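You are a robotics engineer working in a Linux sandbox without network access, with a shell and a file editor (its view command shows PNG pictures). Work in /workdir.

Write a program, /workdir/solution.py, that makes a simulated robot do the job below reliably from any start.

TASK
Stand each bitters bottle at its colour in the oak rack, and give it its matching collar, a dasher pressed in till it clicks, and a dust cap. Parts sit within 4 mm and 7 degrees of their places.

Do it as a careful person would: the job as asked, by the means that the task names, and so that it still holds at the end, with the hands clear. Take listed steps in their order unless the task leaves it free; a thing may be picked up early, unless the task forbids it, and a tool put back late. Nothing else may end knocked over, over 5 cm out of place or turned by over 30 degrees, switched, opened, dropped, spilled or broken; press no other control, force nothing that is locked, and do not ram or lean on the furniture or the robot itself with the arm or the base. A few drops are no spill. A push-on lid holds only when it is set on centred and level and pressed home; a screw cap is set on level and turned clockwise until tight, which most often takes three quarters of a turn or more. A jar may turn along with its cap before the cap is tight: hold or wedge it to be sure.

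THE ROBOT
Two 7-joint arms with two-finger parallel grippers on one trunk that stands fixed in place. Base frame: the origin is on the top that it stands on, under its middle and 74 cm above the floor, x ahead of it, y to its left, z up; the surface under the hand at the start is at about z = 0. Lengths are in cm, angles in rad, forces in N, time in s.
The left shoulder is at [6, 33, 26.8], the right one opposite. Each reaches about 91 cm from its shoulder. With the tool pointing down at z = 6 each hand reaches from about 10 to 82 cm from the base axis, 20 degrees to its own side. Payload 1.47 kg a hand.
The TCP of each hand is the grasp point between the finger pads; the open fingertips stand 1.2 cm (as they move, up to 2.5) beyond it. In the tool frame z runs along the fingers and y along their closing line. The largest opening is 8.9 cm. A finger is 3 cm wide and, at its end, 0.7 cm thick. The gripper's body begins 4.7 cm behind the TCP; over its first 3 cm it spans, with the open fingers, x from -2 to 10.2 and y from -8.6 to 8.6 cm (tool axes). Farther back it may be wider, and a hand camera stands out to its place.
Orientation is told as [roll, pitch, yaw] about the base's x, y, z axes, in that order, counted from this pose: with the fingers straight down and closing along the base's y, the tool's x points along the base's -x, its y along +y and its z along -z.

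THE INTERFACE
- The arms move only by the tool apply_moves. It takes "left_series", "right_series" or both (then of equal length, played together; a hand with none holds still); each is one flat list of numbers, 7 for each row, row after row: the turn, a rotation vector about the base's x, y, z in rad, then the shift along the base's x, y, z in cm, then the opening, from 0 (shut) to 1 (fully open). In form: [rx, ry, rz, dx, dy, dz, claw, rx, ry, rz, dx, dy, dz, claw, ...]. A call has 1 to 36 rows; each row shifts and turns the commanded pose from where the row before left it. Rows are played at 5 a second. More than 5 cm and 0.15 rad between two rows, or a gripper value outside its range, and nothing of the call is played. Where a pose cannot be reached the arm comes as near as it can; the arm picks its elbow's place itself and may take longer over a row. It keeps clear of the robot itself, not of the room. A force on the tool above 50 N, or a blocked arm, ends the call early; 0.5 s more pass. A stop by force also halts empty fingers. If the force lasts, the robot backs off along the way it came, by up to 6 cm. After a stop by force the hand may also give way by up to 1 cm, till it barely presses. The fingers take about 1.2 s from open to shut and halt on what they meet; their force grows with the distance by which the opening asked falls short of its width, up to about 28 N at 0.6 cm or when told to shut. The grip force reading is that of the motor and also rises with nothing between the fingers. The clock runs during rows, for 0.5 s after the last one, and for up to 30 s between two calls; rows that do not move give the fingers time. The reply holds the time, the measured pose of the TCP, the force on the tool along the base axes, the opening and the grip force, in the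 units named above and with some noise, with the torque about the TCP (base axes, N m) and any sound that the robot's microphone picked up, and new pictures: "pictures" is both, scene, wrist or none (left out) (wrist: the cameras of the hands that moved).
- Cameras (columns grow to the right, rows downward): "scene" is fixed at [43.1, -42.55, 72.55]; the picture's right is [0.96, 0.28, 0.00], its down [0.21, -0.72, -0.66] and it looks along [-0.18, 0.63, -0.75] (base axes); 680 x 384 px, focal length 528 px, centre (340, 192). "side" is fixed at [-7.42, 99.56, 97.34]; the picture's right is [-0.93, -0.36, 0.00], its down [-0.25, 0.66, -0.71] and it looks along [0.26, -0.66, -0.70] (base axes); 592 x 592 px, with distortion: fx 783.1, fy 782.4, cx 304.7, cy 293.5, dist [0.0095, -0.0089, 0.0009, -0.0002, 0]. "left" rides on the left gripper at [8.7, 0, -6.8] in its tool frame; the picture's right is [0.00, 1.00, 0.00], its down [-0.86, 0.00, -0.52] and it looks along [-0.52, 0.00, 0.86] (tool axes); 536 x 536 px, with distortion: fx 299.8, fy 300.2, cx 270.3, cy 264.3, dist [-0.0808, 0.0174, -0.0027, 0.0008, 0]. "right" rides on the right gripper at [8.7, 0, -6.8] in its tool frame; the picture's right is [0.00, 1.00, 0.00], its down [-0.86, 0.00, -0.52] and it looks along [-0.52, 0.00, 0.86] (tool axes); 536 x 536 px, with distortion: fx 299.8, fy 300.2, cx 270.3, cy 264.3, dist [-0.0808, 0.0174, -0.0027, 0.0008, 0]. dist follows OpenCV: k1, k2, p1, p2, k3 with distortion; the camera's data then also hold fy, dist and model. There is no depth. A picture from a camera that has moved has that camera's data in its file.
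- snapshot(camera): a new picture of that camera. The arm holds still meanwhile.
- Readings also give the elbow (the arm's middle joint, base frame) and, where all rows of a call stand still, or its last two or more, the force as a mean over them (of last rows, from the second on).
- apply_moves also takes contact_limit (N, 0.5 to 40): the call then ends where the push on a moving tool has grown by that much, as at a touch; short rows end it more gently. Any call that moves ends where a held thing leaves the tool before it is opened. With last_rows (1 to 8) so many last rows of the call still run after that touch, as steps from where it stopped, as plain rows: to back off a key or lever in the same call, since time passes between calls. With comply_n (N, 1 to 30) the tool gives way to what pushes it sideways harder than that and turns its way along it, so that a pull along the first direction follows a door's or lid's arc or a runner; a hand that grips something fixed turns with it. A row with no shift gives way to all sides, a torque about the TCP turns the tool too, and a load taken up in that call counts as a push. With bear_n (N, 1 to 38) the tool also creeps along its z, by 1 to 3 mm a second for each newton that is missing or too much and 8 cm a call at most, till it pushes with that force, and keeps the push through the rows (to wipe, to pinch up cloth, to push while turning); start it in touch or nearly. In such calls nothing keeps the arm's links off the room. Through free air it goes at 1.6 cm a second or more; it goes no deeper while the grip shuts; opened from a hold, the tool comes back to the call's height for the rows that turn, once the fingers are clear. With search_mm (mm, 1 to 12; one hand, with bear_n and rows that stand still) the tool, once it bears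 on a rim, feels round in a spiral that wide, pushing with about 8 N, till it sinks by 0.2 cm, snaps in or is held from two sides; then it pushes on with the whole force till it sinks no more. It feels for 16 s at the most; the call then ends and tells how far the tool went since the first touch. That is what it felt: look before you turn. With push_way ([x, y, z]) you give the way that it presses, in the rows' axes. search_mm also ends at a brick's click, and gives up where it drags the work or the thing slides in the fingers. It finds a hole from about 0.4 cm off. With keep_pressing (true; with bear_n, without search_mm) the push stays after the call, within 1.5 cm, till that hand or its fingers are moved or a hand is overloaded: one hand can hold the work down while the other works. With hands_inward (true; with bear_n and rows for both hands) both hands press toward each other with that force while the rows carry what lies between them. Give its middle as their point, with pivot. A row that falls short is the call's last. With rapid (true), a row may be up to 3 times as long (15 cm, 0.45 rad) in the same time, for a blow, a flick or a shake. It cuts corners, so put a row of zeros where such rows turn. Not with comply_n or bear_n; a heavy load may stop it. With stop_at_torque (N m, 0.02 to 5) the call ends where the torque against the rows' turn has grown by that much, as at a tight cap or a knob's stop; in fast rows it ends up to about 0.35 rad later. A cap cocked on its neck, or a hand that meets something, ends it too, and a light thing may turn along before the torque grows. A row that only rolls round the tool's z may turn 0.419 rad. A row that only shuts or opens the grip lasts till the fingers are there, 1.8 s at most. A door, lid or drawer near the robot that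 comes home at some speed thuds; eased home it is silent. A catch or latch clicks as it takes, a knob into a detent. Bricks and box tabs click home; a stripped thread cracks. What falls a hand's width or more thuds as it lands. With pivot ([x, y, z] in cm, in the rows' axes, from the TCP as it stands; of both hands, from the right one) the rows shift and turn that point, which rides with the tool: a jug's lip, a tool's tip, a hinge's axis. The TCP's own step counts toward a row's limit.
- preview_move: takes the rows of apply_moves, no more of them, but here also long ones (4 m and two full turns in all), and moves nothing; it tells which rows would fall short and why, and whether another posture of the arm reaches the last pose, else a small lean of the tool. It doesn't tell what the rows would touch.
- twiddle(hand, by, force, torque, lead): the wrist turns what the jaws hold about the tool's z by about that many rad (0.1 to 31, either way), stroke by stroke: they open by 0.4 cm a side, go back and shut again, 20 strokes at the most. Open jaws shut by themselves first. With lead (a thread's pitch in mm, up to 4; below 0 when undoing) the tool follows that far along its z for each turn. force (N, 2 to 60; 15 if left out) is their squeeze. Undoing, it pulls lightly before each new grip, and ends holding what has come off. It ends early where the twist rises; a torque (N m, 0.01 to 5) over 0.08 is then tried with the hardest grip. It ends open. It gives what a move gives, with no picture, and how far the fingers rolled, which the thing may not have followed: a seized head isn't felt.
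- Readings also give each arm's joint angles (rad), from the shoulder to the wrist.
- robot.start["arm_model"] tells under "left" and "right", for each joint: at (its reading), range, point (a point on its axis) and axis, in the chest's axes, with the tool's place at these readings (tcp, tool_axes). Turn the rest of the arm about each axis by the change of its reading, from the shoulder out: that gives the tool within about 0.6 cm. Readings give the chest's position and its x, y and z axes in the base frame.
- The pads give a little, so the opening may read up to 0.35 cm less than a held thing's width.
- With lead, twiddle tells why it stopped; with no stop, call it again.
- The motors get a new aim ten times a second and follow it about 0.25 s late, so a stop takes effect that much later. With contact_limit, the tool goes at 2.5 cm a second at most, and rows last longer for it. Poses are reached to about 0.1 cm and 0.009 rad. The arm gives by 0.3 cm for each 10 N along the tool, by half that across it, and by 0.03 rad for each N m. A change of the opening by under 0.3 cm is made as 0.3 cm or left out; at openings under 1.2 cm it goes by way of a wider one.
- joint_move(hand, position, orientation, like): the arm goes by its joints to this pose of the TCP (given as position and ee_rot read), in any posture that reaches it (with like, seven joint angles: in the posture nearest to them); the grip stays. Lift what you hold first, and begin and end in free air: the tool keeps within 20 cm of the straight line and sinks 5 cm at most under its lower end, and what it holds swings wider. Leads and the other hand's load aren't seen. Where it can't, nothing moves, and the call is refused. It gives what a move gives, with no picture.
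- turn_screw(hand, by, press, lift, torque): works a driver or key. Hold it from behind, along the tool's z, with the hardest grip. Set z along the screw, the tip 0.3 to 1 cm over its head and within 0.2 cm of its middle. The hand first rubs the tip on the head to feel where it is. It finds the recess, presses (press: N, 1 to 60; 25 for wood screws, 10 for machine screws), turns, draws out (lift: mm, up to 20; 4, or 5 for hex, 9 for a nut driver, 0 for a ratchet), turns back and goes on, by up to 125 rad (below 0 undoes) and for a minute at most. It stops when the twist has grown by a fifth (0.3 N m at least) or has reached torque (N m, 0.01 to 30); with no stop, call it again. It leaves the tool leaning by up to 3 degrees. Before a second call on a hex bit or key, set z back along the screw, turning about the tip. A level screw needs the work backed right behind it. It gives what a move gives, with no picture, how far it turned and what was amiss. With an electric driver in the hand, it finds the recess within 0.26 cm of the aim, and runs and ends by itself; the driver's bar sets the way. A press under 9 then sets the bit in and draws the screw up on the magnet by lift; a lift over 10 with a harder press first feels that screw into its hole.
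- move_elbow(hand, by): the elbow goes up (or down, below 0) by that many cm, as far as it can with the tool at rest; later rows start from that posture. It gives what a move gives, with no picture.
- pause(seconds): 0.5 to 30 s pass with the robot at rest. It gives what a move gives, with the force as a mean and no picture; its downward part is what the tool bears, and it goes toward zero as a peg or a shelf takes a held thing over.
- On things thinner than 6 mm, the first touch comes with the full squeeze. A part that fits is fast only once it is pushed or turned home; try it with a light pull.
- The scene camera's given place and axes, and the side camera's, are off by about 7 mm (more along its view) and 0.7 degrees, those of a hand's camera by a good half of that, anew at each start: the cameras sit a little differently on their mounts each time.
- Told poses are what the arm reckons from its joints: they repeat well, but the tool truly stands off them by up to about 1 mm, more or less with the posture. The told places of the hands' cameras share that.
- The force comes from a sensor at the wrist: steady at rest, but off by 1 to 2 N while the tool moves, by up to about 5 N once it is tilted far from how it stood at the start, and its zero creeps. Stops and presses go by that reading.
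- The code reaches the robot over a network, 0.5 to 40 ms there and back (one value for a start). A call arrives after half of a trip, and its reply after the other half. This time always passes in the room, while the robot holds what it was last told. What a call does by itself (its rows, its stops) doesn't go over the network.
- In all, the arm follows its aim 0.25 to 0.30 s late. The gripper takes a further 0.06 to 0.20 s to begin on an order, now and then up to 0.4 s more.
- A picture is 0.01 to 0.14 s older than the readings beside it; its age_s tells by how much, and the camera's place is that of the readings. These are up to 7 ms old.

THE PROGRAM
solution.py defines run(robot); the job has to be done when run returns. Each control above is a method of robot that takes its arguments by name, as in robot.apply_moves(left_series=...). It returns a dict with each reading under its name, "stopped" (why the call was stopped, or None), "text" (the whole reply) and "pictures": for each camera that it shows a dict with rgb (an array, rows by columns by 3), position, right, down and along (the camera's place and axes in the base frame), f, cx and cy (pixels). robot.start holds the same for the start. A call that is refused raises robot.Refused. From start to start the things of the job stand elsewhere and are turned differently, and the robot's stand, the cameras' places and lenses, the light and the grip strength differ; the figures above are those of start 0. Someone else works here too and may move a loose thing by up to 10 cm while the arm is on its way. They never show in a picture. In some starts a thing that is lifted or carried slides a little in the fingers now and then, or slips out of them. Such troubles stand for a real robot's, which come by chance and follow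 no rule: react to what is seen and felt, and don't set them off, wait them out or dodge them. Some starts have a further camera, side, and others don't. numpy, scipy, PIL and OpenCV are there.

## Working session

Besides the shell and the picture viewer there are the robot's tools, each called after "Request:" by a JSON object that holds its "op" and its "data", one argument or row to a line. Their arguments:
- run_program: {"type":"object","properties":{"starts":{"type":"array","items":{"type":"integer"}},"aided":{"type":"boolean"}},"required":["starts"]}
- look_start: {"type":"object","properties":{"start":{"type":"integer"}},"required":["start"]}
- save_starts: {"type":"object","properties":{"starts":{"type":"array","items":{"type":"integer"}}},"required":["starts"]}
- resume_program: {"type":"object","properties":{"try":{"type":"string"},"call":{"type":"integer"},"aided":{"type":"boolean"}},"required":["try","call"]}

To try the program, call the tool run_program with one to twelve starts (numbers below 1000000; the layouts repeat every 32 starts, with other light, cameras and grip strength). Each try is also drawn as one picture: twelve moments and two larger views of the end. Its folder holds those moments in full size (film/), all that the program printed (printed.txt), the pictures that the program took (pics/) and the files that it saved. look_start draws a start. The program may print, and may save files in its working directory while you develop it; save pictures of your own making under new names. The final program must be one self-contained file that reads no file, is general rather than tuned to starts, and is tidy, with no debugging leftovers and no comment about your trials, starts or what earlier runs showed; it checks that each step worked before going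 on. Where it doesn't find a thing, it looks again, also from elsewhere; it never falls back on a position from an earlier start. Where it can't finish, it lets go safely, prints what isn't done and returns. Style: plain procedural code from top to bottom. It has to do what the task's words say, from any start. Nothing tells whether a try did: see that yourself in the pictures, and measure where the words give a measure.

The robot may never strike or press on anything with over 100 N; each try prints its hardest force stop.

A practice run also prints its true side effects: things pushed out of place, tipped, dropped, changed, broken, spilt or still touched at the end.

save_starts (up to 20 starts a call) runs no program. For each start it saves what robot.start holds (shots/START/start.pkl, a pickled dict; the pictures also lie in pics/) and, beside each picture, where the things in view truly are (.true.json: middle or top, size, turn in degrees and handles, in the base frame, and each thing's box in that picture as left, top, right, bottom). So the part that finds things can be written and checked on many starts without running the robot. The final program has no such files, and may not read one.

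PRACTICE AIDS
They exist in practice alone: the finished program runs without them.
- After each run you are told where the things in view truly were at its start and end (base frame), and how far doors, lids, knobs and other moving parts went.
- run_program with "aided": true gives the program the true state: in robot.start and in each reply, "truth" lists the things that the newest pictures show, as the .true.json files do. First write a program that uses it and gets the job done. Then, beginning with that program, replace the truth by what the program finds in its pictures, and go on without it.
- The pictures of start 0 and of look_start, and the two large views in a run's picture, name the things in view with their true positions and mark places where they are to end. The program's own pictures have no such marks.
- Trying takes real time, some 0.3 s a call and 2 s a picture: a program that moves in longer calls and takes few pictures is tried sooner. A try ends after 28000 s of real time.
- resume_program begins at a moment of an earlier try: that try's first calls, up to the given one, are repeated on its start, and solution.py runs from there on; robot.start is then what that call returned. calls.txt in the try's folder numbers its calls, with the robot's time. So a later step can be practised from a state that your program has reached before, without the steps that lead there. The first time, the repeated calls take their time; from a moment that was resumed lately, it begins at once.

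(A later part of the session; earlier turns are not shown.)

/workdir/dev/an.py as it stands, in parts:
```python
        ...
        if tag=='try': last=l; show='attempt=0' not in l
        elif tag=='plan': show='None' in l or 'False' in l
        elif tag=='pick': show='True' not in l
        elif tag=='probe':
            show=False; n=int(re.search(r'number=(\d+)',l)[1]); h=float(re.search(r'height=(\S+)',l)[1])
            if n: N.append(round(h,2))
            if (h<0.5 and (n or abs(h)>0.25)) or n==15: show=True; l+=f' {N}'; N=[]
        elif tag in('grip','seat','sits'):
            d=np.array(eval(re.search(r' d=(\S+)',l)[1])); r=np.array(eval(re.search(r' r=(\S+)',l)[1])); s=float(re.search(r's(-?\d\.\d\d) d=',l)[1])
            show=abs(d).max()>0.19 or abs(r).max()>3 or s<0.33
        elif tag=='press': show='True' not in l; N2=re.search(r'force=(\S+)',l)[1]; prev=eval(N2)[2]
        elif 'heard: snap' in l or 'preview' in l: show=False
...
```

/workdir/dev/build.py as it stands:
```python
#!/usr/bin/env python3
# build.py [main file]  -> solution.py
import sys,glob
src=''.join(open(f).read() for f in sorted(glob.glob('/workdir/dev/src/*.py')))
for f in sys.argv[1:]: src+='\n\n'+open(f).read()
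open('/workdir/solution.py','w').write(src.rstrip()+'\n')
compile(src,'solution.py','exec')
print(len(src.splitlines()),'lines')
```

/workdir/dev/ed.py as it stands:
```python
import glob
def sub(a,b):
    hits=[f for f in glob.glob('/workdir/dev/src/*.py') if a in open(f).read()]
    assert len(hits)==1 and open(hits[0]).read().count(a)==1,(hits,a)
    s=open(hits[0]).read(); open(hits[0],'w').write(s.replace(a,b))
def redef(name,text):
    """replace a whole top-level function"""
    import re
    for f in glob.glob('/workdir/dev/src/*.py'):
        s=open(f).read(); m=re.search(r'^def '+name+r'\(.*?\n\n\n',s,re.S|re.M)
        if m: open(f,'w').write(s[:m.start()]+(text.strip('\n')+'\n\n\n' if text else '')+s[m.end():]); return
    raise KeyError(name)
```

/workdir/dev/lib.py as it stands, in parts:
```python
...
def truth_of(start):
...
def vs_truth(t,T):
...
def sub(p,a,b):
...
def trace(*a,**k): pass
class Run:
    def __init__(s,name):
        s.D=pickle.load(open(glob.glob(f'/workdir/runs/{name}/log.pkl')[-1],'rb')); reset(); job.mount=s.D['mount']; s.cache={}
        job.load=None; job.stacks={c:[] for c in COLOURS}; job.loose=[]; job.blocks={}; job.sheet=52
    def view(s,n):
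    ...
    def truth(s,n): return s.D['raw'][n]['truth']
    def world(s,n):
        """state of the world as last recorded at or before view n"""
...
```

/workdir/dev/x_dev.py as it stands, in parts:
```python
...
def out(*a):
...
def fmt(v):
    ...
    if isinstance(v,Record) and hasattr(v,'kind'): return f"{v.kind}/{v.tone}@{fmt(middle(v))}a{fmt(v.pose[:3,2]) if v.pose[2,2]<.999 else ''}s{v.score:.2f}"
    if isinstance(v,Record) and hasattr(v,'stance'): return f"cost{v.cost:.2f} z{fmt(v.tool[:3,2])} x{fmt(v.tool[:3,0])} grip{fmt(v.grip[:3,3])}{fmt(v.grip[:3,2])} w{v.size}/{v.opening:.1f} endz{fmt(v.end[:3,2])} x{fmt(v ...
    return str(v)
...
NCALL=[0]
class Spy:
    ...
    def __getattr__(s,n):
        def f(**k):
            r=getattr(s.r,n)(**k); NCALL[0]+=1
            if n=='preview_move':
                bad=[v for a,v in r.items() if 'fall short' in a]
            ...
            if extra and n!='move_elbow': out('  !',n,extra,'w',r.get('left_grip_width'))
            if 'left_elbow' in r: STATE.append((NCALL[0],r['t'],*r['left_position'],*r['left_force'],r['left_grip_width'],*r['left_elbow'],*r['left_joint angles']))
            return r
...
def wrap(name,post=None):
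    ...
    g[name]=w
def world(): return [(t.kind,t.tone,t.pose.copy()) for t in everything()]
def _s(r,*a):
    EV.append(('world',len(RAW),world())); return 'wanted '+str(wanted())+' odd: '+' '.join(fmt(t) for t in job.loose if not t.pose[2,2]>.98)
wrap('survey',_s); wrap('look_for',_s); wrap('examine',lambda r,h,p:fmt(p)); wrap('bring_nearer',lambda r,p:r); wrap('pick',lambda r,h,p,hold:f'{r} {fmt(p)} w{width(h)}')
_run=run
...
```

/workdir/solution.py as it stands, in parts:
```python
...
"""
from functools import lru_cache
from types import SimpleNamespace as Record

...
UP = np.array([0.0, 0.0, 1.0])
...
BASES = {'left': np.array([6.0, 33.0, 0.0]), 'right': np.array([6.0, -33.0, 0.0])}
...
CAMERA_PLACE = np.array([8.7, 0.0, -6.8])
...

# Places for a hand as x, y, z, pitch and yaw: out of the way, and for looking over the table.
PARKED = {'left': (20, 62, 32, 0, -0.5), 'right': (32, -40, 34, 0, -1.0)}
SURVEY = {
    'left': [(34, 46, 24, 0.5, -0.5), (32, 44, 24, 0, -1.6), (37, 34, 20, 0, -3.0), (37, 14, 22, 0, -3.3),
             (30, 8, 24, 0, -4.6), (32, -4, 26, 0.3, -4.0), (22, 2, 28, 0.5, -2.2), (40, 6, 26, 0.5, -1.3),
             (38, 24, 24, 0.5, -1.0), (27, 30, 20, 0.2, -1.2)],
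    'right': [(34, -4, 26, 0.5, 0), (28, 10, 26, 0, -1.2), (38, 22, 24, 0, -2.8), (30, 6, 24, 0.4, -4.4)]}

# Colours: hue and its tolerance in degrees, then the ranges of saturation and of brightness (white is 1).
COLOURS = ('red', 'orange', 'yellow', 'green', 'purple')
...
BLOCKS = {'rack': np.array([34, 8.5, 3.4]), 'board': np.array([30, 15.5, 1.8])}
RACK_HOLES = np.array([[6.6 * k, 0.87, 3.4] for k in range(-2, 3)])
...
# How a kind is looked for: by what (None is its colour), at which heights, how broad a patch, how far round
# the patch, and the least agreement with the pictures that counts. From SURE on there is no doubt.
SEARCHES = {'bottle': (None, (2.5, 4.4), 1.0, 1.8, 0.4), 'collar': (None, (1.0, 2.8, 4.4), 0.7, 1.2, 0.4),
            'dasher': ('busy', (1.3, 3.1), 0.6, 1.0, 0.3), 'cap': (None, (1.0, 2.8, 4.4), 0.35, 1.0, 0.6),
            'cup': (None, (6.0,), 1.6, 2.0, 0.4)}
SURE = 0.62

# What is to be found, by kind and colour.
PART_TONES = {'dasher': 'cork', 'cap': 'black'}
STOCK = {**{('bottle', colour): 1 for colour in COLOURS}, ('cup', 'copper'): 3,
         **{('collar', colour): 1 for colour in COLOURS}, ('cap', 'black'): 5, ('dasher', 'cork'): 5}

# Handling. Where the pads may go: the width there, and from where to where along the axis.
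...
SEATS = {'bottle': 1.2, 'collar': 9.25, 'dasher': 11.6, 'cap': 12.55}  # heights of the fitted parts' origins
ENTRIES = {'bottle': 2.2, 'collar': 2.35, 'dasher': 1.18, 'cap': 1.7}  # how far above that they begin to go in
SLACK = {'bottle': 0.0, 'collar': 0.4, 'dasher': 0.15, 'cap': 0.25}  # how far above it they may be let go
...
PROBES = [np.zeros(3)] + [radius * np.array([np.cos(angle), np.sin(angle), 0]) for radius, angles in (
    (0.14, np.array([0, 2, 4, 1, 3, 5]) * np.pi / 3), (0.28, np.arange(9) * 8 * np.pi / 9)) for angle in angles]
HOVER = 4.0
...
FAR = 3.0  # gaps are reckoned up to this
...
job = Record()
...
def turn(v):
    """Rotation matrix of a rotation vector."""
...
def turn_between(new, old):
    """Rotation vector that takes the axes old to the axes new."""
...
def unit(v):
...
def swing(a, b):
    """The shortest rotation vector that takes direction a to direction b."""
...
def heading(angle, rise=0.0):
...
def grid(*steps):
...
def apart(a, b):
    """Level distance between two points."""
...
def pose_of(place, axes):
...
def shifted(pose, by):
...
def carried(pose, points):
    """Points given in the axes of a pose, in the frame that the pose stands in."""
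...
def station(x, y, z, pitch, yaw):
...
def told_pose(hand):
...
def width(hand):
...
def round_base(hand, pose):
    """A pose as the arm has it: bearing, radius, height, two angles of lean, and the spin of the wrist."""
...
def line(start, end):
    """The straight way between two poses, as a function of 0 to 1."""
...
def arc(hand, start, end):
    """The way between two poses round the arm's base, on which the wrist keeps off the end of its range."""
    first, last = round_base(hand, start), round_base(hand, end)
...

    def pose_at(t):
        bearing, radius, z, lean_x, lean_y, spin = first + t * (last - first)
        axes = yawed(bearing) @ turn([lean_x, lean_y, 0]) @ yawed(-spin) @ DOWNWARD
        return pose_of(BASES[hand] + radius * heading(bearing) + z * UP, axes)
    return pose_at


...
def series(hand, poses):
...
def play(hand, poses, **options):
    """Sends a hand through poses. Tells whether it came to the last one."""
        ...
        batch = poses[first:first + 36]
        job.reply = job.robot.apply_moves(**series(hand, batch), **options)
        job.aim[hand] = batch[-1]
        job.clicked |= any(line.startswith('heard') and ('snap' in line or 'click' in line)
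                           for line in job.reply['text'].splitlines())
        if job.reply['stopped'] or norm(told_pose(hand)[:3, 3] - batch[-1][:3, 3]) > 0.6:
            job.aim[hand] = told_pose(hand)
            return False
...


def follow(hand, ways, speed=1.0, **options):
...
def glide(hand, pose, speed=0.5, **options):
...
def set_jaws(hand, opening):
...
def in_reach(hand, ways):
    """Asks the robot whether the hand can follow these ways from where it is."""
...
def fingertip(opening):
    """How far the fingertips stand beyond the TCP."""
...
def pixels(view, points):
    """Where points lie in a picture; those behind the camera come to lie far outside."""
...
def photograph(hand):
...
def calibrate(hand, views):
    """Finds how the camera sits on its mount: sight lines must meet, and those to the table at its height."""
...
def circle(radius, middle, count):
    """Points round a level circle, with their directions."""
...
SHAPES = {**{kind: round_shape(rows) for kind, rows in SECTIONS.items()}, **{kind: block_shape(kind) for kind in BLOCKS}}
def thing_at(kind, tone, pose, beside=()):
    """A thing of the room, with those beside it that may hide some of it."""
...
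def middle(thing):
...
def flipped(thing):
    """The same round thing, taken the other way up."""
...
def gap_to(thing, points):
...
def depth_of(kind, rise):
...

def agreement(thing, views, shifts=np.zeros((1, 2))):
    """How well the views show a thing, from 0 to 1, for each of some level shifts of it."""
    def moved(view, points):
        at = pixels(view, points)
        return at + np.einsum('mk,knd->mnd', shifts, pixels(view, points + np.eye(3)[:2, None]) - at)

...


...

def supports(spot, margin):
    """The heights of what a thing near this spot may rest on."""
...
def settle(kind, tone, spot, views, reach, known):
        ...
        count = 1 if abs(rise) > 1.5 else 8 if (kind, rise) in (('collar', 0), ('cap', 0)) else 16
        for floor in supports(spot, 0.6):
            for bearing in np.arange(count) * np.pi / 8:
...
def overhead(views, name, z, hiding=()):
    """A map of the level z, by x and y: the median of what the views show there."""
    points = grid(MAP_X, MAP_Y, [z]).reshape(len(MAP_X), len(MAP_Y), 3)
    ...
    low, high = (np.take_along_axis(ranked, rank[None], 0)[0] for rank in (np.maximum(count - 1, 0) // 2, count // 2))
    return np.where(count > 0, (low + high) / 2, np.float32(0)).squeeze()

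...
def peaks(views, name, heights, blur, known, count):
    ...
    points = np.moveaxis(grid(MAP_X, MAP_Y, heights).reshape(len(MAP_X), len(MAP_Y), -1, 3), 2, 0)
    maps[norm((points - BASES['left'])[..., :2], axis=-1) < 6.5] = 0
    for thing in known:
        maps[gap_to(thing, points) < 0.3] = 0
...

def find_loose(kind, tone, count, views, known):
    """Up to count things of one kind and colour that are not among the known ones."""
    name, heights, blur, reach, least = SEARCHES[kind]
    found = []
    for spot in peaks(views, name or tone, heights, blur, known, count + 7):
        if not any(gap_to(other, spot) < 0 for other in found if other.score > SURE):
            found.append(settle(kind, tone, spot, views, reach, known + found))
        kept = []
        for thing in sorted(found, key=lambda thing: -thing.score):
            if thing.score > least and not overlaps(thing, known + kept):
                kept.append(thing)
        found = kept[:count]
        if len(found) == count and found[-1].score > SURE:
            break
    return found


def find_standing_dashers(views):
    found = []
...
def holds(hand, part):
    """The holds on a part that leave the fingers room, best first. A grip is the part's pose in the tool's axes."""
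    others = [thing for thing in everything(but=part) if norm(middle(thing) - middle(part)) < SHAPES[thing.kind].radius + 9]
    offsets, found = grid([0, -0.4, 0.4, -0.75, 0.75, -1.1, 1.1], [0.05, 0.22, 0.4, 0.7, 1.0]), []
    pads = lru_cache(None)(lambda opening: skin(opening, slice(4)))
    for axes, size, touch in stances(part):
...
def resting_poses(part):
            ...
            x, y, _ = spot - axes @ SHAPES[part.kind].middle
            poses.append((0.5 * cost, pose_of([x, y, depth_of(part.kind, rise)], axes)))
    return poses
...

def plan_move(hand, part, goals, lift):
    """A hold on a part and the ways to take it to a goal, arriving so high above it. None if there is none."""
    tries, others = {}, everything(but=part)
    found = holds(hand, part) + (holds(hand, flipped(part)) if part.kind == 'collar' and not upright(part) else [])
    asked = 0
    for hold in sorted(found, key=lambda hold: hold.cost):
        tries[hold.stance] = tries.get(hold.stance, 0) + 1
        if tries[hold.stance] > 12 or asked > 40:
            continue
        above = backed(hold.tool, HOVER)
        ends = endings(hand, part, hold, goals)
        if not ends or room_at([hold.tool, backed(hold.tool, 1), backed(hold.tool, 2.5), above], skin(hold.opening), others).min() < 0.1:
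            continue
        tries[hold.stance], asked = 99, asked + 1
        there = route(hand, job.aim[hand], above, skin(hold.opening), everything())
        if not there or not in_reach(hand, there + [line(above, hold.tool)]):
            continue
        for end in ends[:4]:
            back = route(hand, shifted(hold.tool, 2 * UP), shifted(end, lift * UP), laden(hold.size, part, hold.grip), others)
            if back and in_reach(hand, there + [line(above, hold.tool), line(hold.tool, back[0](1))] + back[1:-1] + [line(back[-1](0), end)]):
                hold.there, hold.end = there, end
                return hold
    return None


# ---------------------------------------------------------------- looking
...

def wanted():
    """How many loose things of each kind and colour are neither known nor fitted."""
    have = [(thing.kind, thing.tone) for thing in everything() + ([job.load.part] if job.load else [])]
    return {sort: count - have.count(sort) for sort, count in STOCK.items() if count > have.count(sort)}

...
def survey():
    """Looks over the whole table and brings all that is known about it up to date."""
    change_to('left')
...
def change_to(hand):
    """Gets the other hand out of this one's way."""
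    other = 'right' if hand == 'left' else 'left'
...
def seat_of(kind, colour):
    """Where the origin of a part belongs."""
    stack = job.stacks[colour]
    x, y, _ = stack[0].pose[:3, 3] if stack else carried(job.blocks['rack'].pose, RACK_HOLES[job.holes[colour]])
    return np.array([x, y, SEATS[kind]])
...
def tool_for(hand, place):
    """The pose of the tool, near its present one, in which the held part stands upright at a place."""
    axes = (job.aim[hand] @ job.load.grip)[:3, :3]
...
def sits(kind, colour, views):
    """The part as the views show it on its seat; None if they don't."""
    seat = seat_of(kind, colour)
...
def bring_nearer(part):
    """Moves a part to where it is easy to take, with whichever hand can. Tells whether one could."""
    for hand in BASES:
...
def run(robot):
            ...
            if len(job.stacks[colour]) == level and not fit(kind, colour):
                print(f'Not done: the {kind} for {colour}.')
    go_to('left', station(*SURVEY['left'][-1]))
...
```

```bash
cd /workdir; cp -r dev/src dev/src_v1; python3 - <<'E'
exec(open('/workdir/dev/ed.py').read())
# ---- head
sub("""# Places for a hand as x, y, z, pitch and yaw: out of the way, and for looking over the table.
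PARKED = {'left': (20, 62, 32, 0, -0.5), 'right': (32, -40, 34, 0, -1.0)}
""","""# Places for a hand as x, y, z, pitch and yaw: out of the way, ready for work, and for looking over the table.
PARKED = {'left': (20, 62, 32, 0, -0.5), 'right': (32, -40, 34, 0, -1.0)}
READY = {'left': (31, 16, 30, 0, np.pi - 0.6), 'right': (31, -16, 30, 0, np.pi + 0.6)}
POSTURE = [0.6, -0.6, 0, 2.4, 0, 1.35, 0]  # of either arm when ready
""")
sub("""    'right': [(34, -4, 26, 0.5, 0), (28, 10, 26, 0, -1.2), (38, 22, 24, 0, -2.8), (30, 6, 24, 0.4, -4.4)]}
""","""    'right': [(34, -4, 26, 0.5, 0), (28, 10, 26, 0, -1.2), (38, 22, 24, 0, -2.8), (30, 6, 24, 0.4, -4.4)]}
CORNERS = [(37, 26), (37, 6), (20, 16), (20, 46), (38, 48), (28, -10), (10, -2), (48, -8), (6, 50), (36, -24)]
""")
sub("""# the patch, and the least agreement with the pictures that counts. From SURE on there is no doubt.
SEARCHES = {'bottle': (None, (2.5, 4.4), 1.0, 1.8, 0.4), 'collar': (None, (1.0, 2.8, 4.4), 0.7, 1.2, 0.4),
            'dasher': ('busy', (1.3, 3.1), 0.6, 1.0, 0.3), 'cap': (None, (1.0, 2.8, 4.4), 0.35, 1.0, 0.6),
            'cup': (None, (6.0,), 1.6, 2.0, 0.4)}
SURE = 0.62
""","""# the patch.
SEARCHES = {'bottle': (None, (2.5, 4.4), 1.0, 1.8), 'collar': (None, (1.0, 2.8, 4.4), 0.7, 1.2),
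            'dasher': ('busy', (1.3, 3.1), 0.6, 1.0), 'cap': (None, (1.0, 2.8, 4.4), 0.35, 1.0),
            'cup': (None, (6.0,), 1.6, 2.0)}
# The agreement with the pictures from which a thing may be there, and from which it surely is.
LIKELY = {'bottle': 0.35, 'collar': 0.35, 'dasher': 0.24, 'cap': 0.45, 'cup': 0.4}
SURE = {'bottle': 0.5, 'collar': 0.56, 'dasher': 0.36, 'cap': 0.62, 'cup': 0.6}
""")
# ---- motion
sub("""    def pose_at(t):
        bearing, radius, z, lean_x, lean_y, spin = first + t * (last - first)
""","""    def pose_at(t):
        bearing, radius, z, lean_x, lean_y, spin = first + t * (last - first)
        if norm(last[3:5] - first[3:5]) > 0.5:
            lean_x, lean_y = abs(2 * t - 1) * (first if t < 0.5 else last)[3:5]
""")
sub('''"""The way between two poses round the arm's base, on which the wrist keeps off the end of its range."""''',
    '''"""The way between two poses round the arm's base. The tool straightens up between two different leans."""''')
sub("""        job.reply = job.robot.apply_moves(**series(hand, batch), **options)
        job.aim[hand] = batch[-1]
""","""        try:
            job.reply = job.robot.apply_moves(**series(hand, batch), **options)
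        except job.robot.Refused:
            return False
        job.aim[hand] = batch[-1]
""")
# ---- match
sub("""def agreement(thing, views, shifts=np.zeros((1, 2))):
    \"\"\"How well the views show a thing, from 0 to 1, for each of some level shifts of it.\"\"\"""","""def agreement(thing, views, shifts=np.zeros((1, 3))):
    \"\"\"How well the views show a thing, from 0 to 1, for each of some shifts of it.\"\"\"""")
sub("pixels(view, points + np.eye(3)[:2, None]) - at)","pixels(view, points + 0.1 * np.eye(3)[:, None]) - at) * 10")
redef('slide','''
def slide(thing, views, reach, step=0.2, plane=np.eye(3)[:2]):
    """Moves a thing within a plane to where the views show it best."""
    steps = np.arange(-round(reach / step), round(reach / step) + 1) * step
    shifts = grid(steps, steps) @ plane
    scores = agreement(thing, views, shifts)
    best = np.argmax(scores - 0.02 * norm(shifts, axis=1))
    thing.pose, thing.score = shifted(thing.pose, shifts[best]), float(scores[best])
    return thing
''')
redef('supports','''
def supports(kind, spot):
    """The heights of what a thing near this spot may rest on."""
    rack, board = (gap_to(job.blocks[block], np.array([spot[0], spot[1], 0.9])) for block in BLOCKS)
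    floors = [(0, min(rack, board) > -0.85), (BLOCKS['board'][2], board < 0.6), (BLOCKS['rack'][2], rack < 0.6),
              (SEATS['bottle'], kind == 'bottle' and rack < 0)]
    return [height for height, near in floors if near]
''')
sub("for floor in supports(spot, 0.6):","for floor in supports(kind, spot):")
# ---- find
sub("""A map of the level z, by x and y: the median of what the views show there.""","""A map of the level z, by x and y: the median of what the views show there, where two or more do.""")
sub("return np.where(count > 0, (low + high) / 2","return np.where(count > 1, (low + high) / 2")
sub("""    maps[norm((points - BASES['left'])[..., :2], axis=-1) < 6.5] = 0
""","""    maps[(norm((points - BASES['left'])[..., :2], axis=-1) < 6.5) | (points[..., 0] > job.sheet + 3)] = 0
""")
redef('find_loose','''
def find_loose(kind, tone, count, views, known):
    """Up to count things of one kind and colour that are not among the known ones."""
    name, heights, blur, reach = SEARCHES[kind]
    found = []
    for spot in peaks(views, name or tone, heights, blur, known, count + 7):
        if not any(gap_to(other, spot) < 0 for other in found if other.score > SURE[kind]):
            found.append(settle(kind, tone, spot, views, reach, known + found))
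        kept = []
        for thing in sorted(found, key=lambda thing: -thing.score):
            doubted = any(other.kind == kind and apart(middle(other), middle(thing)) < 1.5 for other in job.doubted)
            if thing.score > (SURE if doubted else LIKELY)[kind] and not overlaps(thing, known + kept):
                kept.append(thing)
        found = kept[:count]
        if len(found) == count and found[-1].score > SURE[kind] + 0.06:
            break
    return found
''')
# ---- plan
redef('laden','''
def laden(hold):
    """Points on the gripper and on the part that it holds."""
    rings = np.vstack([circle(r, z * UP, 10)[:, :3] for r, z in SHAPES[hold.part.kind].corners])
    return np.vstack([skin(hold.size), np.c_[carried(hold.grip, rings), np.zeros(len(rings))]])
''')
redef('holds','''
def holds(hand, part, pose):
    """The holds on a part in a pose that leave the fingers room. A grip is that pose in the tool's axes."""
    body, found = thing_at(part.kind, part.tone, pose), []
    others = [thing for thing in everything(but=part) if gap_to(thing, middle(part)) < FAR
              or norm(middle(thing) - middle(part)) < SHAPES[thing.kind].radius + 9]
    aside, depth = grid([0, -0.4, 0.4, -0.75, 0.75, -1.1, 1.1], [0.05, 0.22, 0.4, 0.7, 1.0]).T[..., None]
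    pads = lru_cache(None)(lambda opening: skin(opening, slice(4)))
    for axes, size, touch in stances(body):
        centre, axis, spread = carried(pose, touch.mean() * UP), pose[:3, 2] @ axes, touch - touch.mean()
        places = centre - aside * axes[:, 0] + (depth - fingertip(size)) * axes[:, 2]
        tools = np.array([pose_of(place, axes) for place in places])
        on_pad = (abs(spread * axis[0] + aside) < 1.42) & (spread * axis[2] < depth)
        cover = on_pad.mean(1) * np.ptp(touch) if np.ptp(touch) else depth[:, 0] + 0.2
        costs = (strain(hand, tools[0]) + 0.4 * abs(aside[:, 0]) + 1.2 * np.maximum(0, 1.3 - cover)
                 + 0.3 * np.arccos(-axis[2].clip(-1, 1)) + (size > 3))
        usable = (cover > 0.5) & np.isfinite(costs)
        if usable.any():
            tools, costs = tools[usable], costs[usable]
            shut = gap_to(body, pads(size + 0.5)[:, :3] @ axes.T + tools[:, None, :3, 3]).min(1) > 0.1
            for spare, dearer in ((1.4, 0), (0.6, 0.5)):
                gaps = np.minimum(room_at(tools, pads(size + spare), others), room_at(tools, pads(size), others))
                found += [Record(part=part, tool=tool, grip=inv(tool) @ pose, size=size, opening=size + spare,
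                                 stance=axes.tobytes(), cost=cost + dearer + 2.5 * max(0, 0.3 - gap))
                          for tool, cost, gap, good in zip(tools, costs, gaps, shut) if good and gap > 0.1]
    return found
''')
sub("""    others = [thing for thing in everything(but=part) if gap_to(thing, middle(part)) < FAR
              or norm(middle(thing) - middle(part)) < SHAPES[thing.kind].radius + 9]
""","""    others = [thing for thing in everything(but=part)
              if norm(middle(thing) - middle(part)) < SHAPES[thing.kind].radius + 9]
""")
sub("""            poses.append((0.5 * cost, pose_of([x, y, depth_of(part.kind, rise)], axes)))""",
"""            facing_away = 1 - axes[:, 2] @ unit(spot - BASES['left'])
            poses.append((0.5 * (cost + facing_away), pose_of([x, y, depth_of(part.kind, rise)], axes)))""")
redef('endings','''
def endings(hand, hold, goals):
    """The poses of the tool that bring a held part to a goal and leave the gripper room, best first."""
    tools = [(cost, pose @ inv(hold.grip)) for cost, pose in goals]
    spin = round_base(hand, hold.tool)[5]
    tools = [(cost + strain(hand, tool) + 0.1 * abs(round_base(hand, tool)[5] - spin), tool)
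             for cost, tool in tools if tool[2, 2] < -0.2 and abs(tool[2, 1]) < 0.3]
    tools = sorted([entry for entry in tools if entry[0] < np.inf], key=lambda entry: entry[0])[:24]
    if not tools:
        return []
    poses, others = [shifted(tool, SLACK[hold.part.kind] * UP) for _, tool in tools], everything(but=hold.part)
    gaps = np.minimum(room_at(poses, skin(hold.size), others), room_at(poses, skin(hold.opening), others))
    order = np.argsort([cost for cost, _ in tools] + np.maximum(0, 0.6 - gaps))
    return [tools[k][1] for k in order if gaps[k] > 0.05]
''')
redef('plan_move','''
def plan_move(hand, part, goals, lift):
    """A hold on a part with which it can be taken to a goal, arriving so high above it. None if there is none."""
    poses = [part.pose] + ([flipped(part).pose] if part.kind == 'collar' and not upright(part) else [])
    tries, asked, others = Counter(), 0, everything(but=part)
    for hold in sorted((hold for pose in poses for hold in holds(hand, part, pose)), key=lambda hold: hold.cost):
        tries[hold.stance] += 1
        if tries[hold.stance] > 12 or asked > 40:
            continue
        approach = [backed(hold.tool, distance) for distance in (HOVER, 2.5, 1, 0)]
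        ends = room_at(approach, skin(hold.opening), others).min() > 0.1 and endings(hand, hold, goals)
        if not ends:
            continue
        tries[hold.stance], asked = 99, asked + 1
        there = route(hand, job.aim[hand], approach[0], skin(hold.opening), everything())
        if not there or not in_reach(hand, there + [line(approach[0], hold.tool)]):
            continue
        for end in ends[:4]:
            back = route(hand, shifted(hold.tool, 2 * UP), shifted(end, lift * UP), laden(hold), others)
            if back and in_reach(hand, [*there, line(approach[0], hold.tool), line(hold.tool, back[0](1)),
                                        *back[1:-1], line(back[-1](0), end)]):
                hold.there = there
                return hold
    return None
''')
sub("from functools import lru_cache\n","from collections import Counter\nfrom functools import lru_cache\n")
E
cat > dev/src/60_look.py <<'E'
# ---------------------------------------------------------------- getting about and looking


def go_to(hand, pose, speed=1.0, onward=None):
    """Takes a hand and its load over the things to a pose, if it could also go onward. Tells whether it is there."""
    ways = route(hand, job.aim[hand], pose, laden(job.load) if job.load else skin(width(hand)), everything())
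    if not ways or not in_reach(hand, ways + ([] if onward is None else [line(pose, onward)])):
        return False
    return follow(hand, ways, speed)


def unwind(hand, swung=0.7):
    """Brings an arm back to its usual posture, high over the table, if its elbow or wrist has swung so far."""
    joints, ready = job.reply[hand + '_joint angles'], station(*READY[hand])
    if max(abs(joints[2]), abs(joints[4])) < swung:
        return
    if not go_to(hand, ready):
        glide(hand, shifted(job.aim[hand], max(0, ready[2, 3] - job.aim[hand][2, 3]) * UP))
    try:
        job.reply = job.robot.joint_move(hand=hand, position=list(READY[hand][:3]), like=POSTURE,
                                         orientation=[0, 0, READY[hand][4]])
    except job.robot.Refused:
        return
    job.aim[hand] = told_pose(hand)


def visit(hand, pose):
    """Goes to a pose, if need be by way of the arm's usual posture. Tells whether the hand is there."""
    if go_to(hand, pose):
        return True
    unwind(hand, 0)
    return go_to(hand, pose)


def change_to(hand):
    """Gets the other hand out of this one's way."""
    other = 'right' if hand == 'left' else 'left'
    if norm(job.aim[other][:3, 3] - PARKED[other][:3]) > 1:
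        visit(other, station(*PARKED[other]))


def look_over(hand):
    """Pictures of the whole table, each time from somewhat different places. The first ones calibrate the camera."""
    change_to(hand)
    unwind(hand)
    aside = min(job.looks[hand], 1) * np.array([*(3 * heading(2.4 * job.looks[hand]))[:2], 2, -0.1, 0])
    views = [photograph(hand) for place in SURVEY[hand] if visit(hand, station(*(place + aside)))]
    job.looks[hand] += 1
    if hand not in job.calibrated and calibrate(hand, views):
        job.calibrated.add(hand)
    return views


def look_round(spot, distance, count, but=None, along=np.zeros(3)):
    """Pictures of a spot from several sides, with the left fingertips about so far from it."""
    change_to('left')
    unwind('left', 1.2)
    others, body, options, views, sides = everything(but), skin(width('left')), [], [], []
    for pitch, yaw in grid([-0.45, -0.2, 0.1, 0.4], np.arange(16) * np.pi / 8):
        tool = backed(station(*spot, pitch, yaw), distance + 1.5)
        side = unit(carried(tool, CAMERA_PLACE) - spot)
        if all(gap_to(thing, spot + np.outer(np.arange(1, 12, 0.5), side)).min() > 0.2 for thing in others):
            options.append((strain('left', tool) - 2 * abs(side @ along), side, tool))
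    options = [option for option in options if option[0] < np.inf and room_at(option[2:], body, everything()) > 1.5]
    for _ in range(min(15, len(options))):
        options.sort(key=lambda option: option[0] + sum(4 * max(0, option[1] @ side - 0.2) for side in sides))
        _, side, tool = options.pop(0)
        if len(views) < count and go_to('left', tool):
            views.append(photograph('left'))
            sides.append(side)
    return views


def having_in_sight(thing, views):
    """The views that should show a loose thing, past the other things."""
    others = everything(but=thing)
    thing.beside = [other for other in others if gap_to(other, middle(thing)) < 2]
    return showing(views, middle(thing), 6, [other for other in others if other.kind != 'cap'])


def still_there(thing, views):
    """Whether a loose thing is about where it was, as far as the views can tell."""
    views = having_in_sight(thing, views)
    if len(views) < 2 or thing.kind == 'cup':
        return True
    return sharpen(slide(thing, views, 0.4, 0.1), views).score > LIKELY[thing.kind]


def forget(thing):
    job.loose = [other for other in job.loose if other is not thing]


def take_stock(views, stock):
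    """Strikes off the loose things that the views no longer show, and finds those of the stock that are missing."""
    job.loose = [thing for thing in job.loose if still_there(thing, views)]
    for (kind, tone), count in stock.items():
        count -= sum((thing.kind, thing.tone) == (kind, tone) for thing in everything())
        if kind == 'dasher' and count > 0:
            standing = [dasher for dasher in find_standing_dashers(views) if not overlaps(dasher, job.loose)]
            job.loose += standing[:count]
            count -= len(standing)
        if count > 0:
            job.loose += find_loose(kind, tone, count, views, everything())


def restack(colour, spot):
    for part in job.stacks[colour]:
        part.pose = pose_of([spot[0], spot[1], SEATS[part.kind]], np.eye(3))


def survey():
    """Looks over the whole table and brings all that is known about it up to date."""
    views = look_over('left')
    for kind in BLOCKS:
        before, found = job.blocks.get(kind), find_block(kind, views)
        if before is None or found.score > 1.5 * agreement(before, views)[0]:
            job.blocks[kind] = found
            for colour in [colour for colour in COLOURS if job.stacks[colour] and kind == 'rack']:
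                restack(colour, carried(found.pose @ inv(before.pose), job.stacks[colour][0].pose[:3, 3]))
    job.sheet = job.sheet if job.holes else job.blocks['rack'].pose[0, 3] + 5.5
    job.holes = job.holes if any(job.stacks.values()) else rack_colours(views)
    take_stock(views, {**CUPS, **PARTS})


def look_for(spot):
    """Searches round a spot for the parts that are missing."""
    views = look_round(np.array([spot[0], spot[1], 2.0]), 17, 4)
    if len(views) > 1:
        take_stock(views, PARTS)


def loose_parts(kind, tone):
    """The loose parts of a sort. While none is known, the table is searched: as a whole, then corner by corner."""
    def known():
        return [thing for thing in job.loose if (thing.kind, thing.tone) == (kind, tone)]

    if not known():
        survey()
    for spot in CORNERS:
        if not known():
            look_for(spot)
    return known()


def examine(part):
    """Looks closely at a part, unless it plainly stands the right way up. Tells whether it is there."""
    if part.pose[2, 2] > 0.98 and part.score > SURE[part.kind]:
        return True
    views = look_round(middle(part), 5, 3, part, part.pose[:3, 2] * (part.kind == 'cap'))
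    if views:
        closer = settle(part.kind, part.tone, middle(part), views, 0.6, everything(but=part))
        part.pose, part.score, part.views = closer.pose, closer.score, views
    return part.score > (SURE if job.round == 0 else LIKELY)[part.kind]


E
cat > dev/src/70_job.py <<'E'
# ---------------------------------------------------------------- handling the parts


def aim_finely(hand, pose):
    """Goes to a pose and takes out what the arm is off by. Tells whether it is there."""
    arrived = glide(hand, pose, 0.4)
    for _ in range(2):
        aim, told = job.aim[hand], told_pose(hand)
        shift, spin = pose[:3, 3] - told[:3, 3], turn_between(pose[:3, :3], told[:3, :3])
        if arrived and (norm(shift) > 0.04 or norm(spin) > 0.012):
            arrived = play(hand, [pose_of(aim[:3, 3] + 0.8 * shift, turn(0.8 * spin) @ aim[:3, :3])])
    return arrived


def feel(hand, way, speed):
    """Moves at so many cm a second until the hand touches something. Tells whether it did."""
    return not glide(hand, shifted(job.aim[hand], way), speed / 22, contact_limit=4)


def holding(hand):
    return abs(width(hand) - job.load.size) < 0.35


def load_pose(hand):
    return told_pose(hand) @ job.load.grip


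def last_look(hand, part):
    """Looks at a part from just above it and follows a small shift. Tells whether it is there as it was."""
    views = having_in_sight(part, [photograph(hand)])
    if not views:
        return True
    trace('last', target=slide(Record(**vars(part)), views, 0.4, 0.1), view=views[0], was=part.pose)
    if slide(part, views, 0.4, 0.1).score < 0.7 * LIKELY[part.kind]:
        return False
    sharpen(part, views + part.views)
    return part.kind != 'cap' or right_way(part, views + part.views) > -0.3


def pick(hand, hold):
    """Takes a part as planned. Tells whether it is in the hand."""
    part, planned = hold.part, hold.part.pose
    set_jaws(hand, hold.opening)
    if follow(hand, hold.there) and last_look(hand, part):
        tool = part.pose @ inv(planned) @ hold.tool
        if aim_finely(hand, backed(tool, 2.8)) and not feel(hand, 2.8 * tool[:3, 2], 2.0):
            set_jaws(hand, 0)
            off = carried(inv(told_pose(hand)), tool[:3, 3])
            hold.grip, job.load = shifted(hold.grip, off * [1, 0, 1]), hold
        if not (job.load and holding(hand) and glide(hand, shifted(job.aim[hand], 2 * UP), 0.3) and holding(hand)):
            let_go(hand, hold)
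    forget(part)
    return job.load is not None


def let_go(hand, hold):
    job.load = None
    set_jaws(hand, hold.opening)
    glide(hand, backed(job.aim[hand], HOVER + 1))


def carry(hand, goals, lift):
    """Takes the held part to so high above one of its goals. Tells whether it is there."""
    for _ in range(2):
        for end in endings(hand, job.load, goals)[:8]:
            if go_to(hand, shifted(end, lift * UP), 0.7, onward=end) or not holding(hand):
                return holding(hand)
        unwind(hand, 0)
    return False


def measure_grip(view):
    """Finds the held part in a view, and takes note if it has slid or turned between the pads."""
    load, axes, trials = job.load, view.tool[:3, :3], []
    for tilt in (None, 0, -0.15, 0.15, -0.3, 0.3, -0.5, 0.5):
        held = thing_at(load.part.kind, load.part.tone, view.tool @ pose_of(0, turn([0, tilt or 0, 0])) @ load.grip)
        if tilt is not None:
            slide(held, [view], 1.0, 0.1, axes.T[::2])
        trials.append(refine(held, [view], (0.1, 0.02, 0.3, 0.005, 0.05, 0.005), axes))
    held = max(trials, key=lambda trial: trial.score + 0.08 * (trial is trials[0]))
    trace('grip', held=held, view=view, was=view.tool @ load.grip, local=trials[0].score)
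    grip = inv(view.tool) @ held.pose
    moved = carried(grip, SHAPES[held.kind].middle) - carried(load.grip, SHAPES[held.kind].middle)
    if abs(moved[0]) > 0.11 or abs(moved[2]) > 0.2 or norm(grip[:3, 2] - load.grip[:3, 2]) > 0.055:
        load.grip = grip
    return held


def seat_of(kind, colour):
    """Where the origin of a part belongs."""
    stack = job.stacks[colour]
    x, y, _ = stack[0].pose[:3, 3] if stack else carried(job.blocks['rack'].pose, RACK_HOLES[job.holes[colour]])
    return np.array([x, y, SEATS[kind]])


def sight_seat(colour, view, held):
    """The seat of the held part, as a view shows what it is to go on. None if that isn't there."""
    stack, rack = job.stacks[colour], job.blocks['rack']
    base = rack if not stack else stack[-1] if held.kind == 'cap' else stack[0]
    seen = thing_at(base.kind, base.tone, base.pose, [held] + [thing for thing in [rack] + stack if thing is not base])
    give = (0.12, 0.12, 0.08, 1e-4, 1e-4, 1e-4 if stack else 0.005)
    trials = [refine(trial, [view], give) for trial in (seen, slide(Record(**vars(seen)), [view], 0.6, 0.1))]
    seen = max(trials, key=lambda trial: trial.score + 0.1 * (trial is trials[0]))
    trace('seat', target=seen, view=view, was=base.pose)
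    return carried(seen.pose @ inv(base.pose), seat_of(held.kind, colour)) if seen.score > 0.28 else None


def tool_for(hand, place):
    """The pose of the tool, near its present one, in which the held part stands upright at a place."""
    axes = (job.aim[hand] @ job.load.grip)[:3, :3]
    return pose_of(place, turn(swing(axes[:, 2], UP)) @ axes) @ inv(job.load.grip)


def line_up(hand, colour):
    """Brings the held part over its seat and looks at both. Gives the seat as it is seen, or None."""
    kind = job.load.part.kind
    seat, lift = seat_of(kind, colour), ENTRIES[kind] + HOVER
    for _ in range(3):
        if apart(load_pose(hand)[:3, 3], seat) < 1 and load_pose(hand)[2, 2] > 0.995:
            glide(hand, tool_for(hand, seat + lift * UP))
        elif not carry(hand, seat_poses(seat), lift):
            return None
        view, grip = photograph(hand), job.load.grip
        if not holding(hand):
            return None
        held = measure_grip(view)
        if norm(job.load.grip[:3, 2] - grip[:3, 2]) < 0.1:
            return sight_seat(colour, view, held)
    return None


def insert(hand, colour):
    """Lowers the held part onto its seat, trying a little to the side when it meets a rim. Tells whether it is in."""
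    entry, job.clicked = ENTRIES[job.load.part.kind], False
    for number, aside in enumerate(PROBES):
        if number % 4 == 0:
            seat = line_up(hand, colour)
        if seat is None or not aim_finely(hand, tool_for(hand, seat + aside + (entry + 0.7) * UP)):
            return False
        touched = feel(hand, -(entry + 1.4) * UP, 0.9)
        height = load_pose(hand)[2, 3] - seat[2]
        trace('probe', kind=job.load.part.kind, number=number, height=height, touched=touched)
        if not holding(hand) or job.clicked or (touched and height < 0.45 * entry):
            return holding(hand)
        glide(hand, shifted(job.aim[hand], (entry + 0.7 - height) * UP), 0.3)
    return False


def press_home(hand, dasher):
    """Presses a dasher in with the fingertips on its flange. Tells whether it clicked."""
    tool = job.aim[hand]
    over = pose_of(dasher.pose[:3, 3] + (1.55 + fingertip(1.2)) * UP, turn(swing(tool[:3, 2], -UP)) @ tool[:3, :3])
    if not visit(hand, shifted(over, 3 * UP)):
        return False
    set_jaws(hand, 1.25)
    if aim_finely(hand, over):
        free = np.array(job.reply[hand + '_force'])
        for _ in range(16 if feel(hand, -1.5 * UP, 0.9) else 0):
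            force = np.array(job.reply[hand + '_force']) - free
            if not job.clicked and force[2] < 40:
                play(hand, [shifted(job.aim[hand], [0.02 * force[0], 0.02 * force[1], -0.22])])
                trace('push', force=force)
    trace('press', clicked=job.clicked, at=told_pose(hand)[:3, 3] - over[:3, 3])
    glide(hand, shifted(over, HOVER * UP), 0.3)
    return job.clicked


def seen_on_seat(kind, colour, views):
    """The part as the views show it on its seat; None if they don't."""
    seat = seat_of(kind, colour)
    beside = [job.blocks['rack']] + [other for other in job.stacks[colour] if other.kind != kind]
    part = thing_at(kind, PART_TONES.get(kind, colour), pose_of(seat, np.eye(3)), beside)
    refine(slide(part, views, 0.3, 0.1), views, (0.15, 0.15, 0.05 if kind == 'bottle' else 0.2, 0.01, 0.01, 1e-4))
    if views: trace('sits', target=part, view=views[0], was=pose_of(seat, np.eye(3)))
    good = part.score > (LIKELY[kind] + SURE[kind]) / 2 - 0.1 and norm(part.pose[:3, 3] - seat) < 0.45
    return part if good else None


def confirm(kind, colour, views):
    """The part as it sits on its seat, by these views or else by a closer look; None if it isn't there."""
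    stack = job.stacks[colour]
    return seen_on_seat(kind, colour, views) or seen_on_seat(
        kind, colour, look_round(np.r_[seat_of(kind, colour)[:2], 15], 4, 3))


def put_down(hand):
    """Puts the held part on a free spot of the table. Gives the spot where it left the hand."""
    if carry(hand, resting_poses(job.load.part), 2):
        feel(hand, -3 * UP, 0.9)
    elif holding(hand):
        feel(hand, -job.aim[hand][2, 3] * UP, 1.5)
    spot = load_pose(hand)[:3, 3]
    let_go(hand, job.load)
    return spot


def bring_nearer(part):
    """Moves a part to where it is easy to take, with whichever hand can."""
    for hand in BASES:
        change_to(hand)
        if hand not in job.calibrated:
            look_over(hand)
        unwind(hand, 0.7 if hand == 'left' else 0)
        hold = plan_move(hand, part, resting_poses(part), 2)
        if hold:
            look_for(put_down(hand) if pick(hand, hold) else middle(part))
            return


def place(colour):
    """Fits the part that the left hand holds and checks that it sits. Tells whether it does."""
    hold, kind = job.load, job.load.part.kind
    if not insert('left', colour) and holding('left'):
        put_down('left')
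        survey()
        return False
    spot = load_pose('left')[:3, 3]
    let_go('left', hold)
    part = apart(spot, seat_of(kind, colour)) < 3 and confirm(kind, colour, [photograph('left')])
    if not part:
        look_for(spot)
        return False
    seat = seat_of(kind, colour)
    job.stacks[colour].append(part)
    restack(colour, seat if kind in ('collar', 'cap') else part.pose[:3, 3])
    part.home = kind != 'dasher' or job.clicked or any(press_home('left', part) for _ in range(3))
    return True


def fit(kind, colour):
    """Finds a part of this kind for one bottle and fits it, or gives up after some attempts."""
    passed = Counter()
    for attempt in range(10):
        parts = loose_parts(kind, PART_TONES.get(kind, colour))
        if not parts:
            return
        part = min(parts, key=lambda part: (passed[id(part)], part.pose[2, 2] < 0.98, -part.score))
        passed[id(part)] += 1
        trace('try', kind=kind, colour=colour, attempt=attempt, part=part)
        if not examine(part):
            forget(part)
            job.doubted.append(part)
            look_for(middle(part))
            continue
        change_to('left')
        unwind('left')
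        sure = kind != 'cap' or upright(part) or right_way(part, part.views) > 0.3
        if kind == 'cap' and not upright(part): trace('way', votes=float(right_way(part, part.views)))
        hold = sure and plan_move('left', part, seat_poses(seat_of(kind, colour)), ENTRIES[kind] + HOVER)
        trace('plan', hold=hold)
        if not hold:
            if all(passed[id(other)] for other in parts):
                bring_nearer(part)
        elif not pick('left', hold):
            look_for(middle(part))
        elif place(colour):
            return


def inspect():
    """Looks at the rack once more, and strikes off the topmost parts that are no longer on it."""
    views = look_round(middle(job.blocks['rack']) + 14 * UP, 10, 3)
    for colour, stack in job.stacks.items():
        while stack and not confirm(stack[-1].kind, colour, showing(views, middle(stack[-1]), 3)):
            stack.pop()


def shortfalls():
    missing = [f'the {kind} for {colour} is not fitted' for colour in COLOURS
               for kind in list(SEATS)[len(job.stacks[colour]):]]
    return missing + [f'the dasher for {colour} did not click' for colour in COLOURS
                      for part in job.stacks[colour] if not part.home]


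def run(robot):
    job.robot, job.reply, job.load, job.clicked = robot, robot.start, None, False
    job.aim, job.claw = {hand: told_pose(hand) for hand in BASES}, {hand: 1.0 for hand in BASES}
    job.white = {hand: np.float32([200, 200, 200]) for hand in BASES}
    job.mount, job.calibrated, job.looks = {hand: np.zeros(6) for hand in BASES}, set(), Counter()
    job.blocks, job.holes, job.sheet = {}, {}, 52.0
    job.loose, job.stacks = [], {colour: [] for colour in COLOURS}
    for job.round in range(3):
        job.doubted = []
        survey()
        for level, kind in enumerate(SEATS):
            for colour in reversed(COLOURS):
                if len(job.stacks[colour]) == level:
                    fit(kind, colour)
        inspect()
        if all(len(stack) == len(SEATS) for stack in job.stacks.values()):
            break
    visit('left', station(*READY['left']))
    print('Not done: ' + '; '.join(shortfalls()) + '.' if shortfalls() else 'All five bottles are complete.')
E
python3 - <<'E'
exec(open('/workdir/dev/ed.py').read())
sub("""STOCK = {**{('bottle', colour): 1 for colour in COLOURS}, ('cup', 'copper'): 3,
         **{('collar', colour): 1 for colour in COLOURS}, ('cap', 'black'): 5, ('dasher', 'cork'): 5}
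""","""PARTS = {**{(kind, colour): 1 for kind in ('bottle', 'collar') for colour in COLOURS},
         **{sort: 5 for sort in reversed(PART_TONES.items())}}
CUPS = {('cup', 'copper'): 3}
""")
sub("take_stock(views, {**CUPS, **PARTS})","take_stock(views, {**PARTS, **CUPS})")
sub("""    stack = job.stacks[colour]
    return seen_on_seat(""","""    return seen_on_seat(""")
s=open('/workdir/dev/x_dev.py').read()
s=s.replace(" endz{fmt(v.end[:3,2])} x{fmt(v.end[:3,0])}","")
s=s.replace("def world():","def wanted():\n    have=[(t.kind,t.tone) for t in everything()]\n    return {k:n-have.count(k) for k,n in {**PARTS,**CUPS}.items() if n!=have.count(k)}\ndef world():")
s=s.replace("if not t.pose[2,2]>.98)","if not t.pose[2,2]>.98 or t.score<SURE[t.kind] and t.kind!='cup')")
s=s.replace("wrap('examine',lambda r,h,p:fmt(p))","wrap('examine',lambda r,p:f'{r} {fmt(p)}')").replace("lambda r,h,p,hold:f'{r} {fmt(p)} w{width(h)}')","lambda r,h,hold:f'{r} {h} {fmt(hold.part)} w{width(h)}'); wrap('put_down',lambda r,h:fmt(r)); wrap('carry',lambda r,h,*a:f'{r} z{fmt(job.aim[h][:3,2])} x{fmt(job.aim[h][:3,0])}'); wrap('inspect',_s)")
s=s.replace("            r=getattr(s.r,n)(**k); NCALL[0]+=1\n","            try: r=getattr(s.r,n)(**k)\n            except s.Refused as e: out('  ! REFUSED',n,str(e)[:150]); raise\n            NCALL[0]+=1\n            if n=='joint_move': out('  jm',np.round(job.reply[k['hand']+'_joint angles'],1))\n")
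open('/workdir/dev/x_dev.py','w').write(s)
s=open('/workdir/dev/an.py').read()
s=s.replace("show='None' in l or 'False' in l","show='None' in l or 'False' in l\n        elif tag=='carry': show='False' in l\n        elif tag=='examine': show=not re.search(r'views(\\d+)-\\1 ',l)\n        elif tag=='push': show=False; prev=eval(re.search(r'force=(\\S+)',l)[1])[2]\n        elif b.startswith('  jm'): show=False")
s=s.replace("elif tag=='press': show='True' not in l; N2=re.search(r'force=(\\S+)',l)[1]; prev=eval(N2)[2]","elif tag=='press': show='True' not in l")
s=s.replace("('grip','seat','sits')","('grip','seat','sits','last')").replace("show=abs(d).max()>0.19 or abs(r).max()>3 or s<0.33","show=abs(d).max()>(0.29 if tag=='last' else 0.19) or abs(r).max()>3 or s<0.33")
open('/workdir/dev/an.py','w').write(s)
E
sed -i "s/job.load=None; job.stacks/job.load=None; job.doubted=[]; job.round=0; job.stacks/" dev/lib.py
python3 dev/build.py dev/x_dev.py; python3 -m pyflakes solution.py 2>&1 | head
cat > dev/t9.py <<'E'
exec(open('/workdir/dev/lib.py').read())
for run in sys.argv[1:]:
    R=Run(run); V=R.views(0,10); t=time.time()
    look_over=lambda h:V
    job.holes={}; survey(); print(run,round(time.time()-t),job.holes.values(),[round(b.score,2) for b in job.blocks.values()])
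    T=R.truth(9) or truth_of(int(run.split('start')[1]))
    for k in LIKELY: print(k,[round(x.score,2) for x in job.loose if x.kind==k])
    for x in job.loose:
        s=vs_truth(x,T)
        if 'BAD' in s or x.pose[2,2]<.98: print('  ',s)
E
python3 dev/t9.py 011_start8 011_start2
```

```text
1460 lines
python3.13: No module named pyflakes
011_start8 14 dict_values([np.int64(0), np.int64(1), np.int64(2), np.int64(3), np.int64(4)]) [0.87, 0.87]
bottle [0.69, 0.69, 0.78, 0.74, 0.67]
collar [0.79, 0.63, 0.85, 0.82, 0.81]
dasher [0.6, 0.62, 0.59, 0.54, 0.56]
cap [0.82, 0.8, 0.79, 0.72, 0.61]
cup [0.6, 0.56, 0.46]
   collar orange [40.34 54.85  1.43] tilt 90 sc 0.63 err [ 0.04 -0.05 -0.07] T90
   cap    black  [19.71 30.03  1.1 ] tilt 180 sc 0.72 err [-0.09 -0.07  0.  ] T180
   cap    black  [20.4  41.77  0.8 ] tilt 94 sc 0.61 err [ 0.1  -0.03  0.  ] T90
011_start2 20 dict_values([np.int64(0), np.int64(1), np.int64(2), np.int64(3), np.int64(4)]) [0.81, 0.86]
bottle [0.65, 0.69, 0.79, 0.69, 0.61]
collar [0.66, 0.68, 0.77, 0.72, 0.73]
dasher [0.54, 0.53, 0.5, 0.6, 0.28]
cap [0.77, 0.77, 0.76, 0.75, 0.73]
cup [0.68, 0.57]
   cap    black  [17.23 25.72  1.1 ] tilt 180 sc 0.77 err [ 0.03  0.02 -0.  ] T0
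   cap    black  [17.63 14.84  0.83] tilt 90 sc 0.73 err [-0.07  0.04  0.03] T90
   dasher cork   [ 53.63 -17.43   1.46] tilt 57 sc 0.28
```

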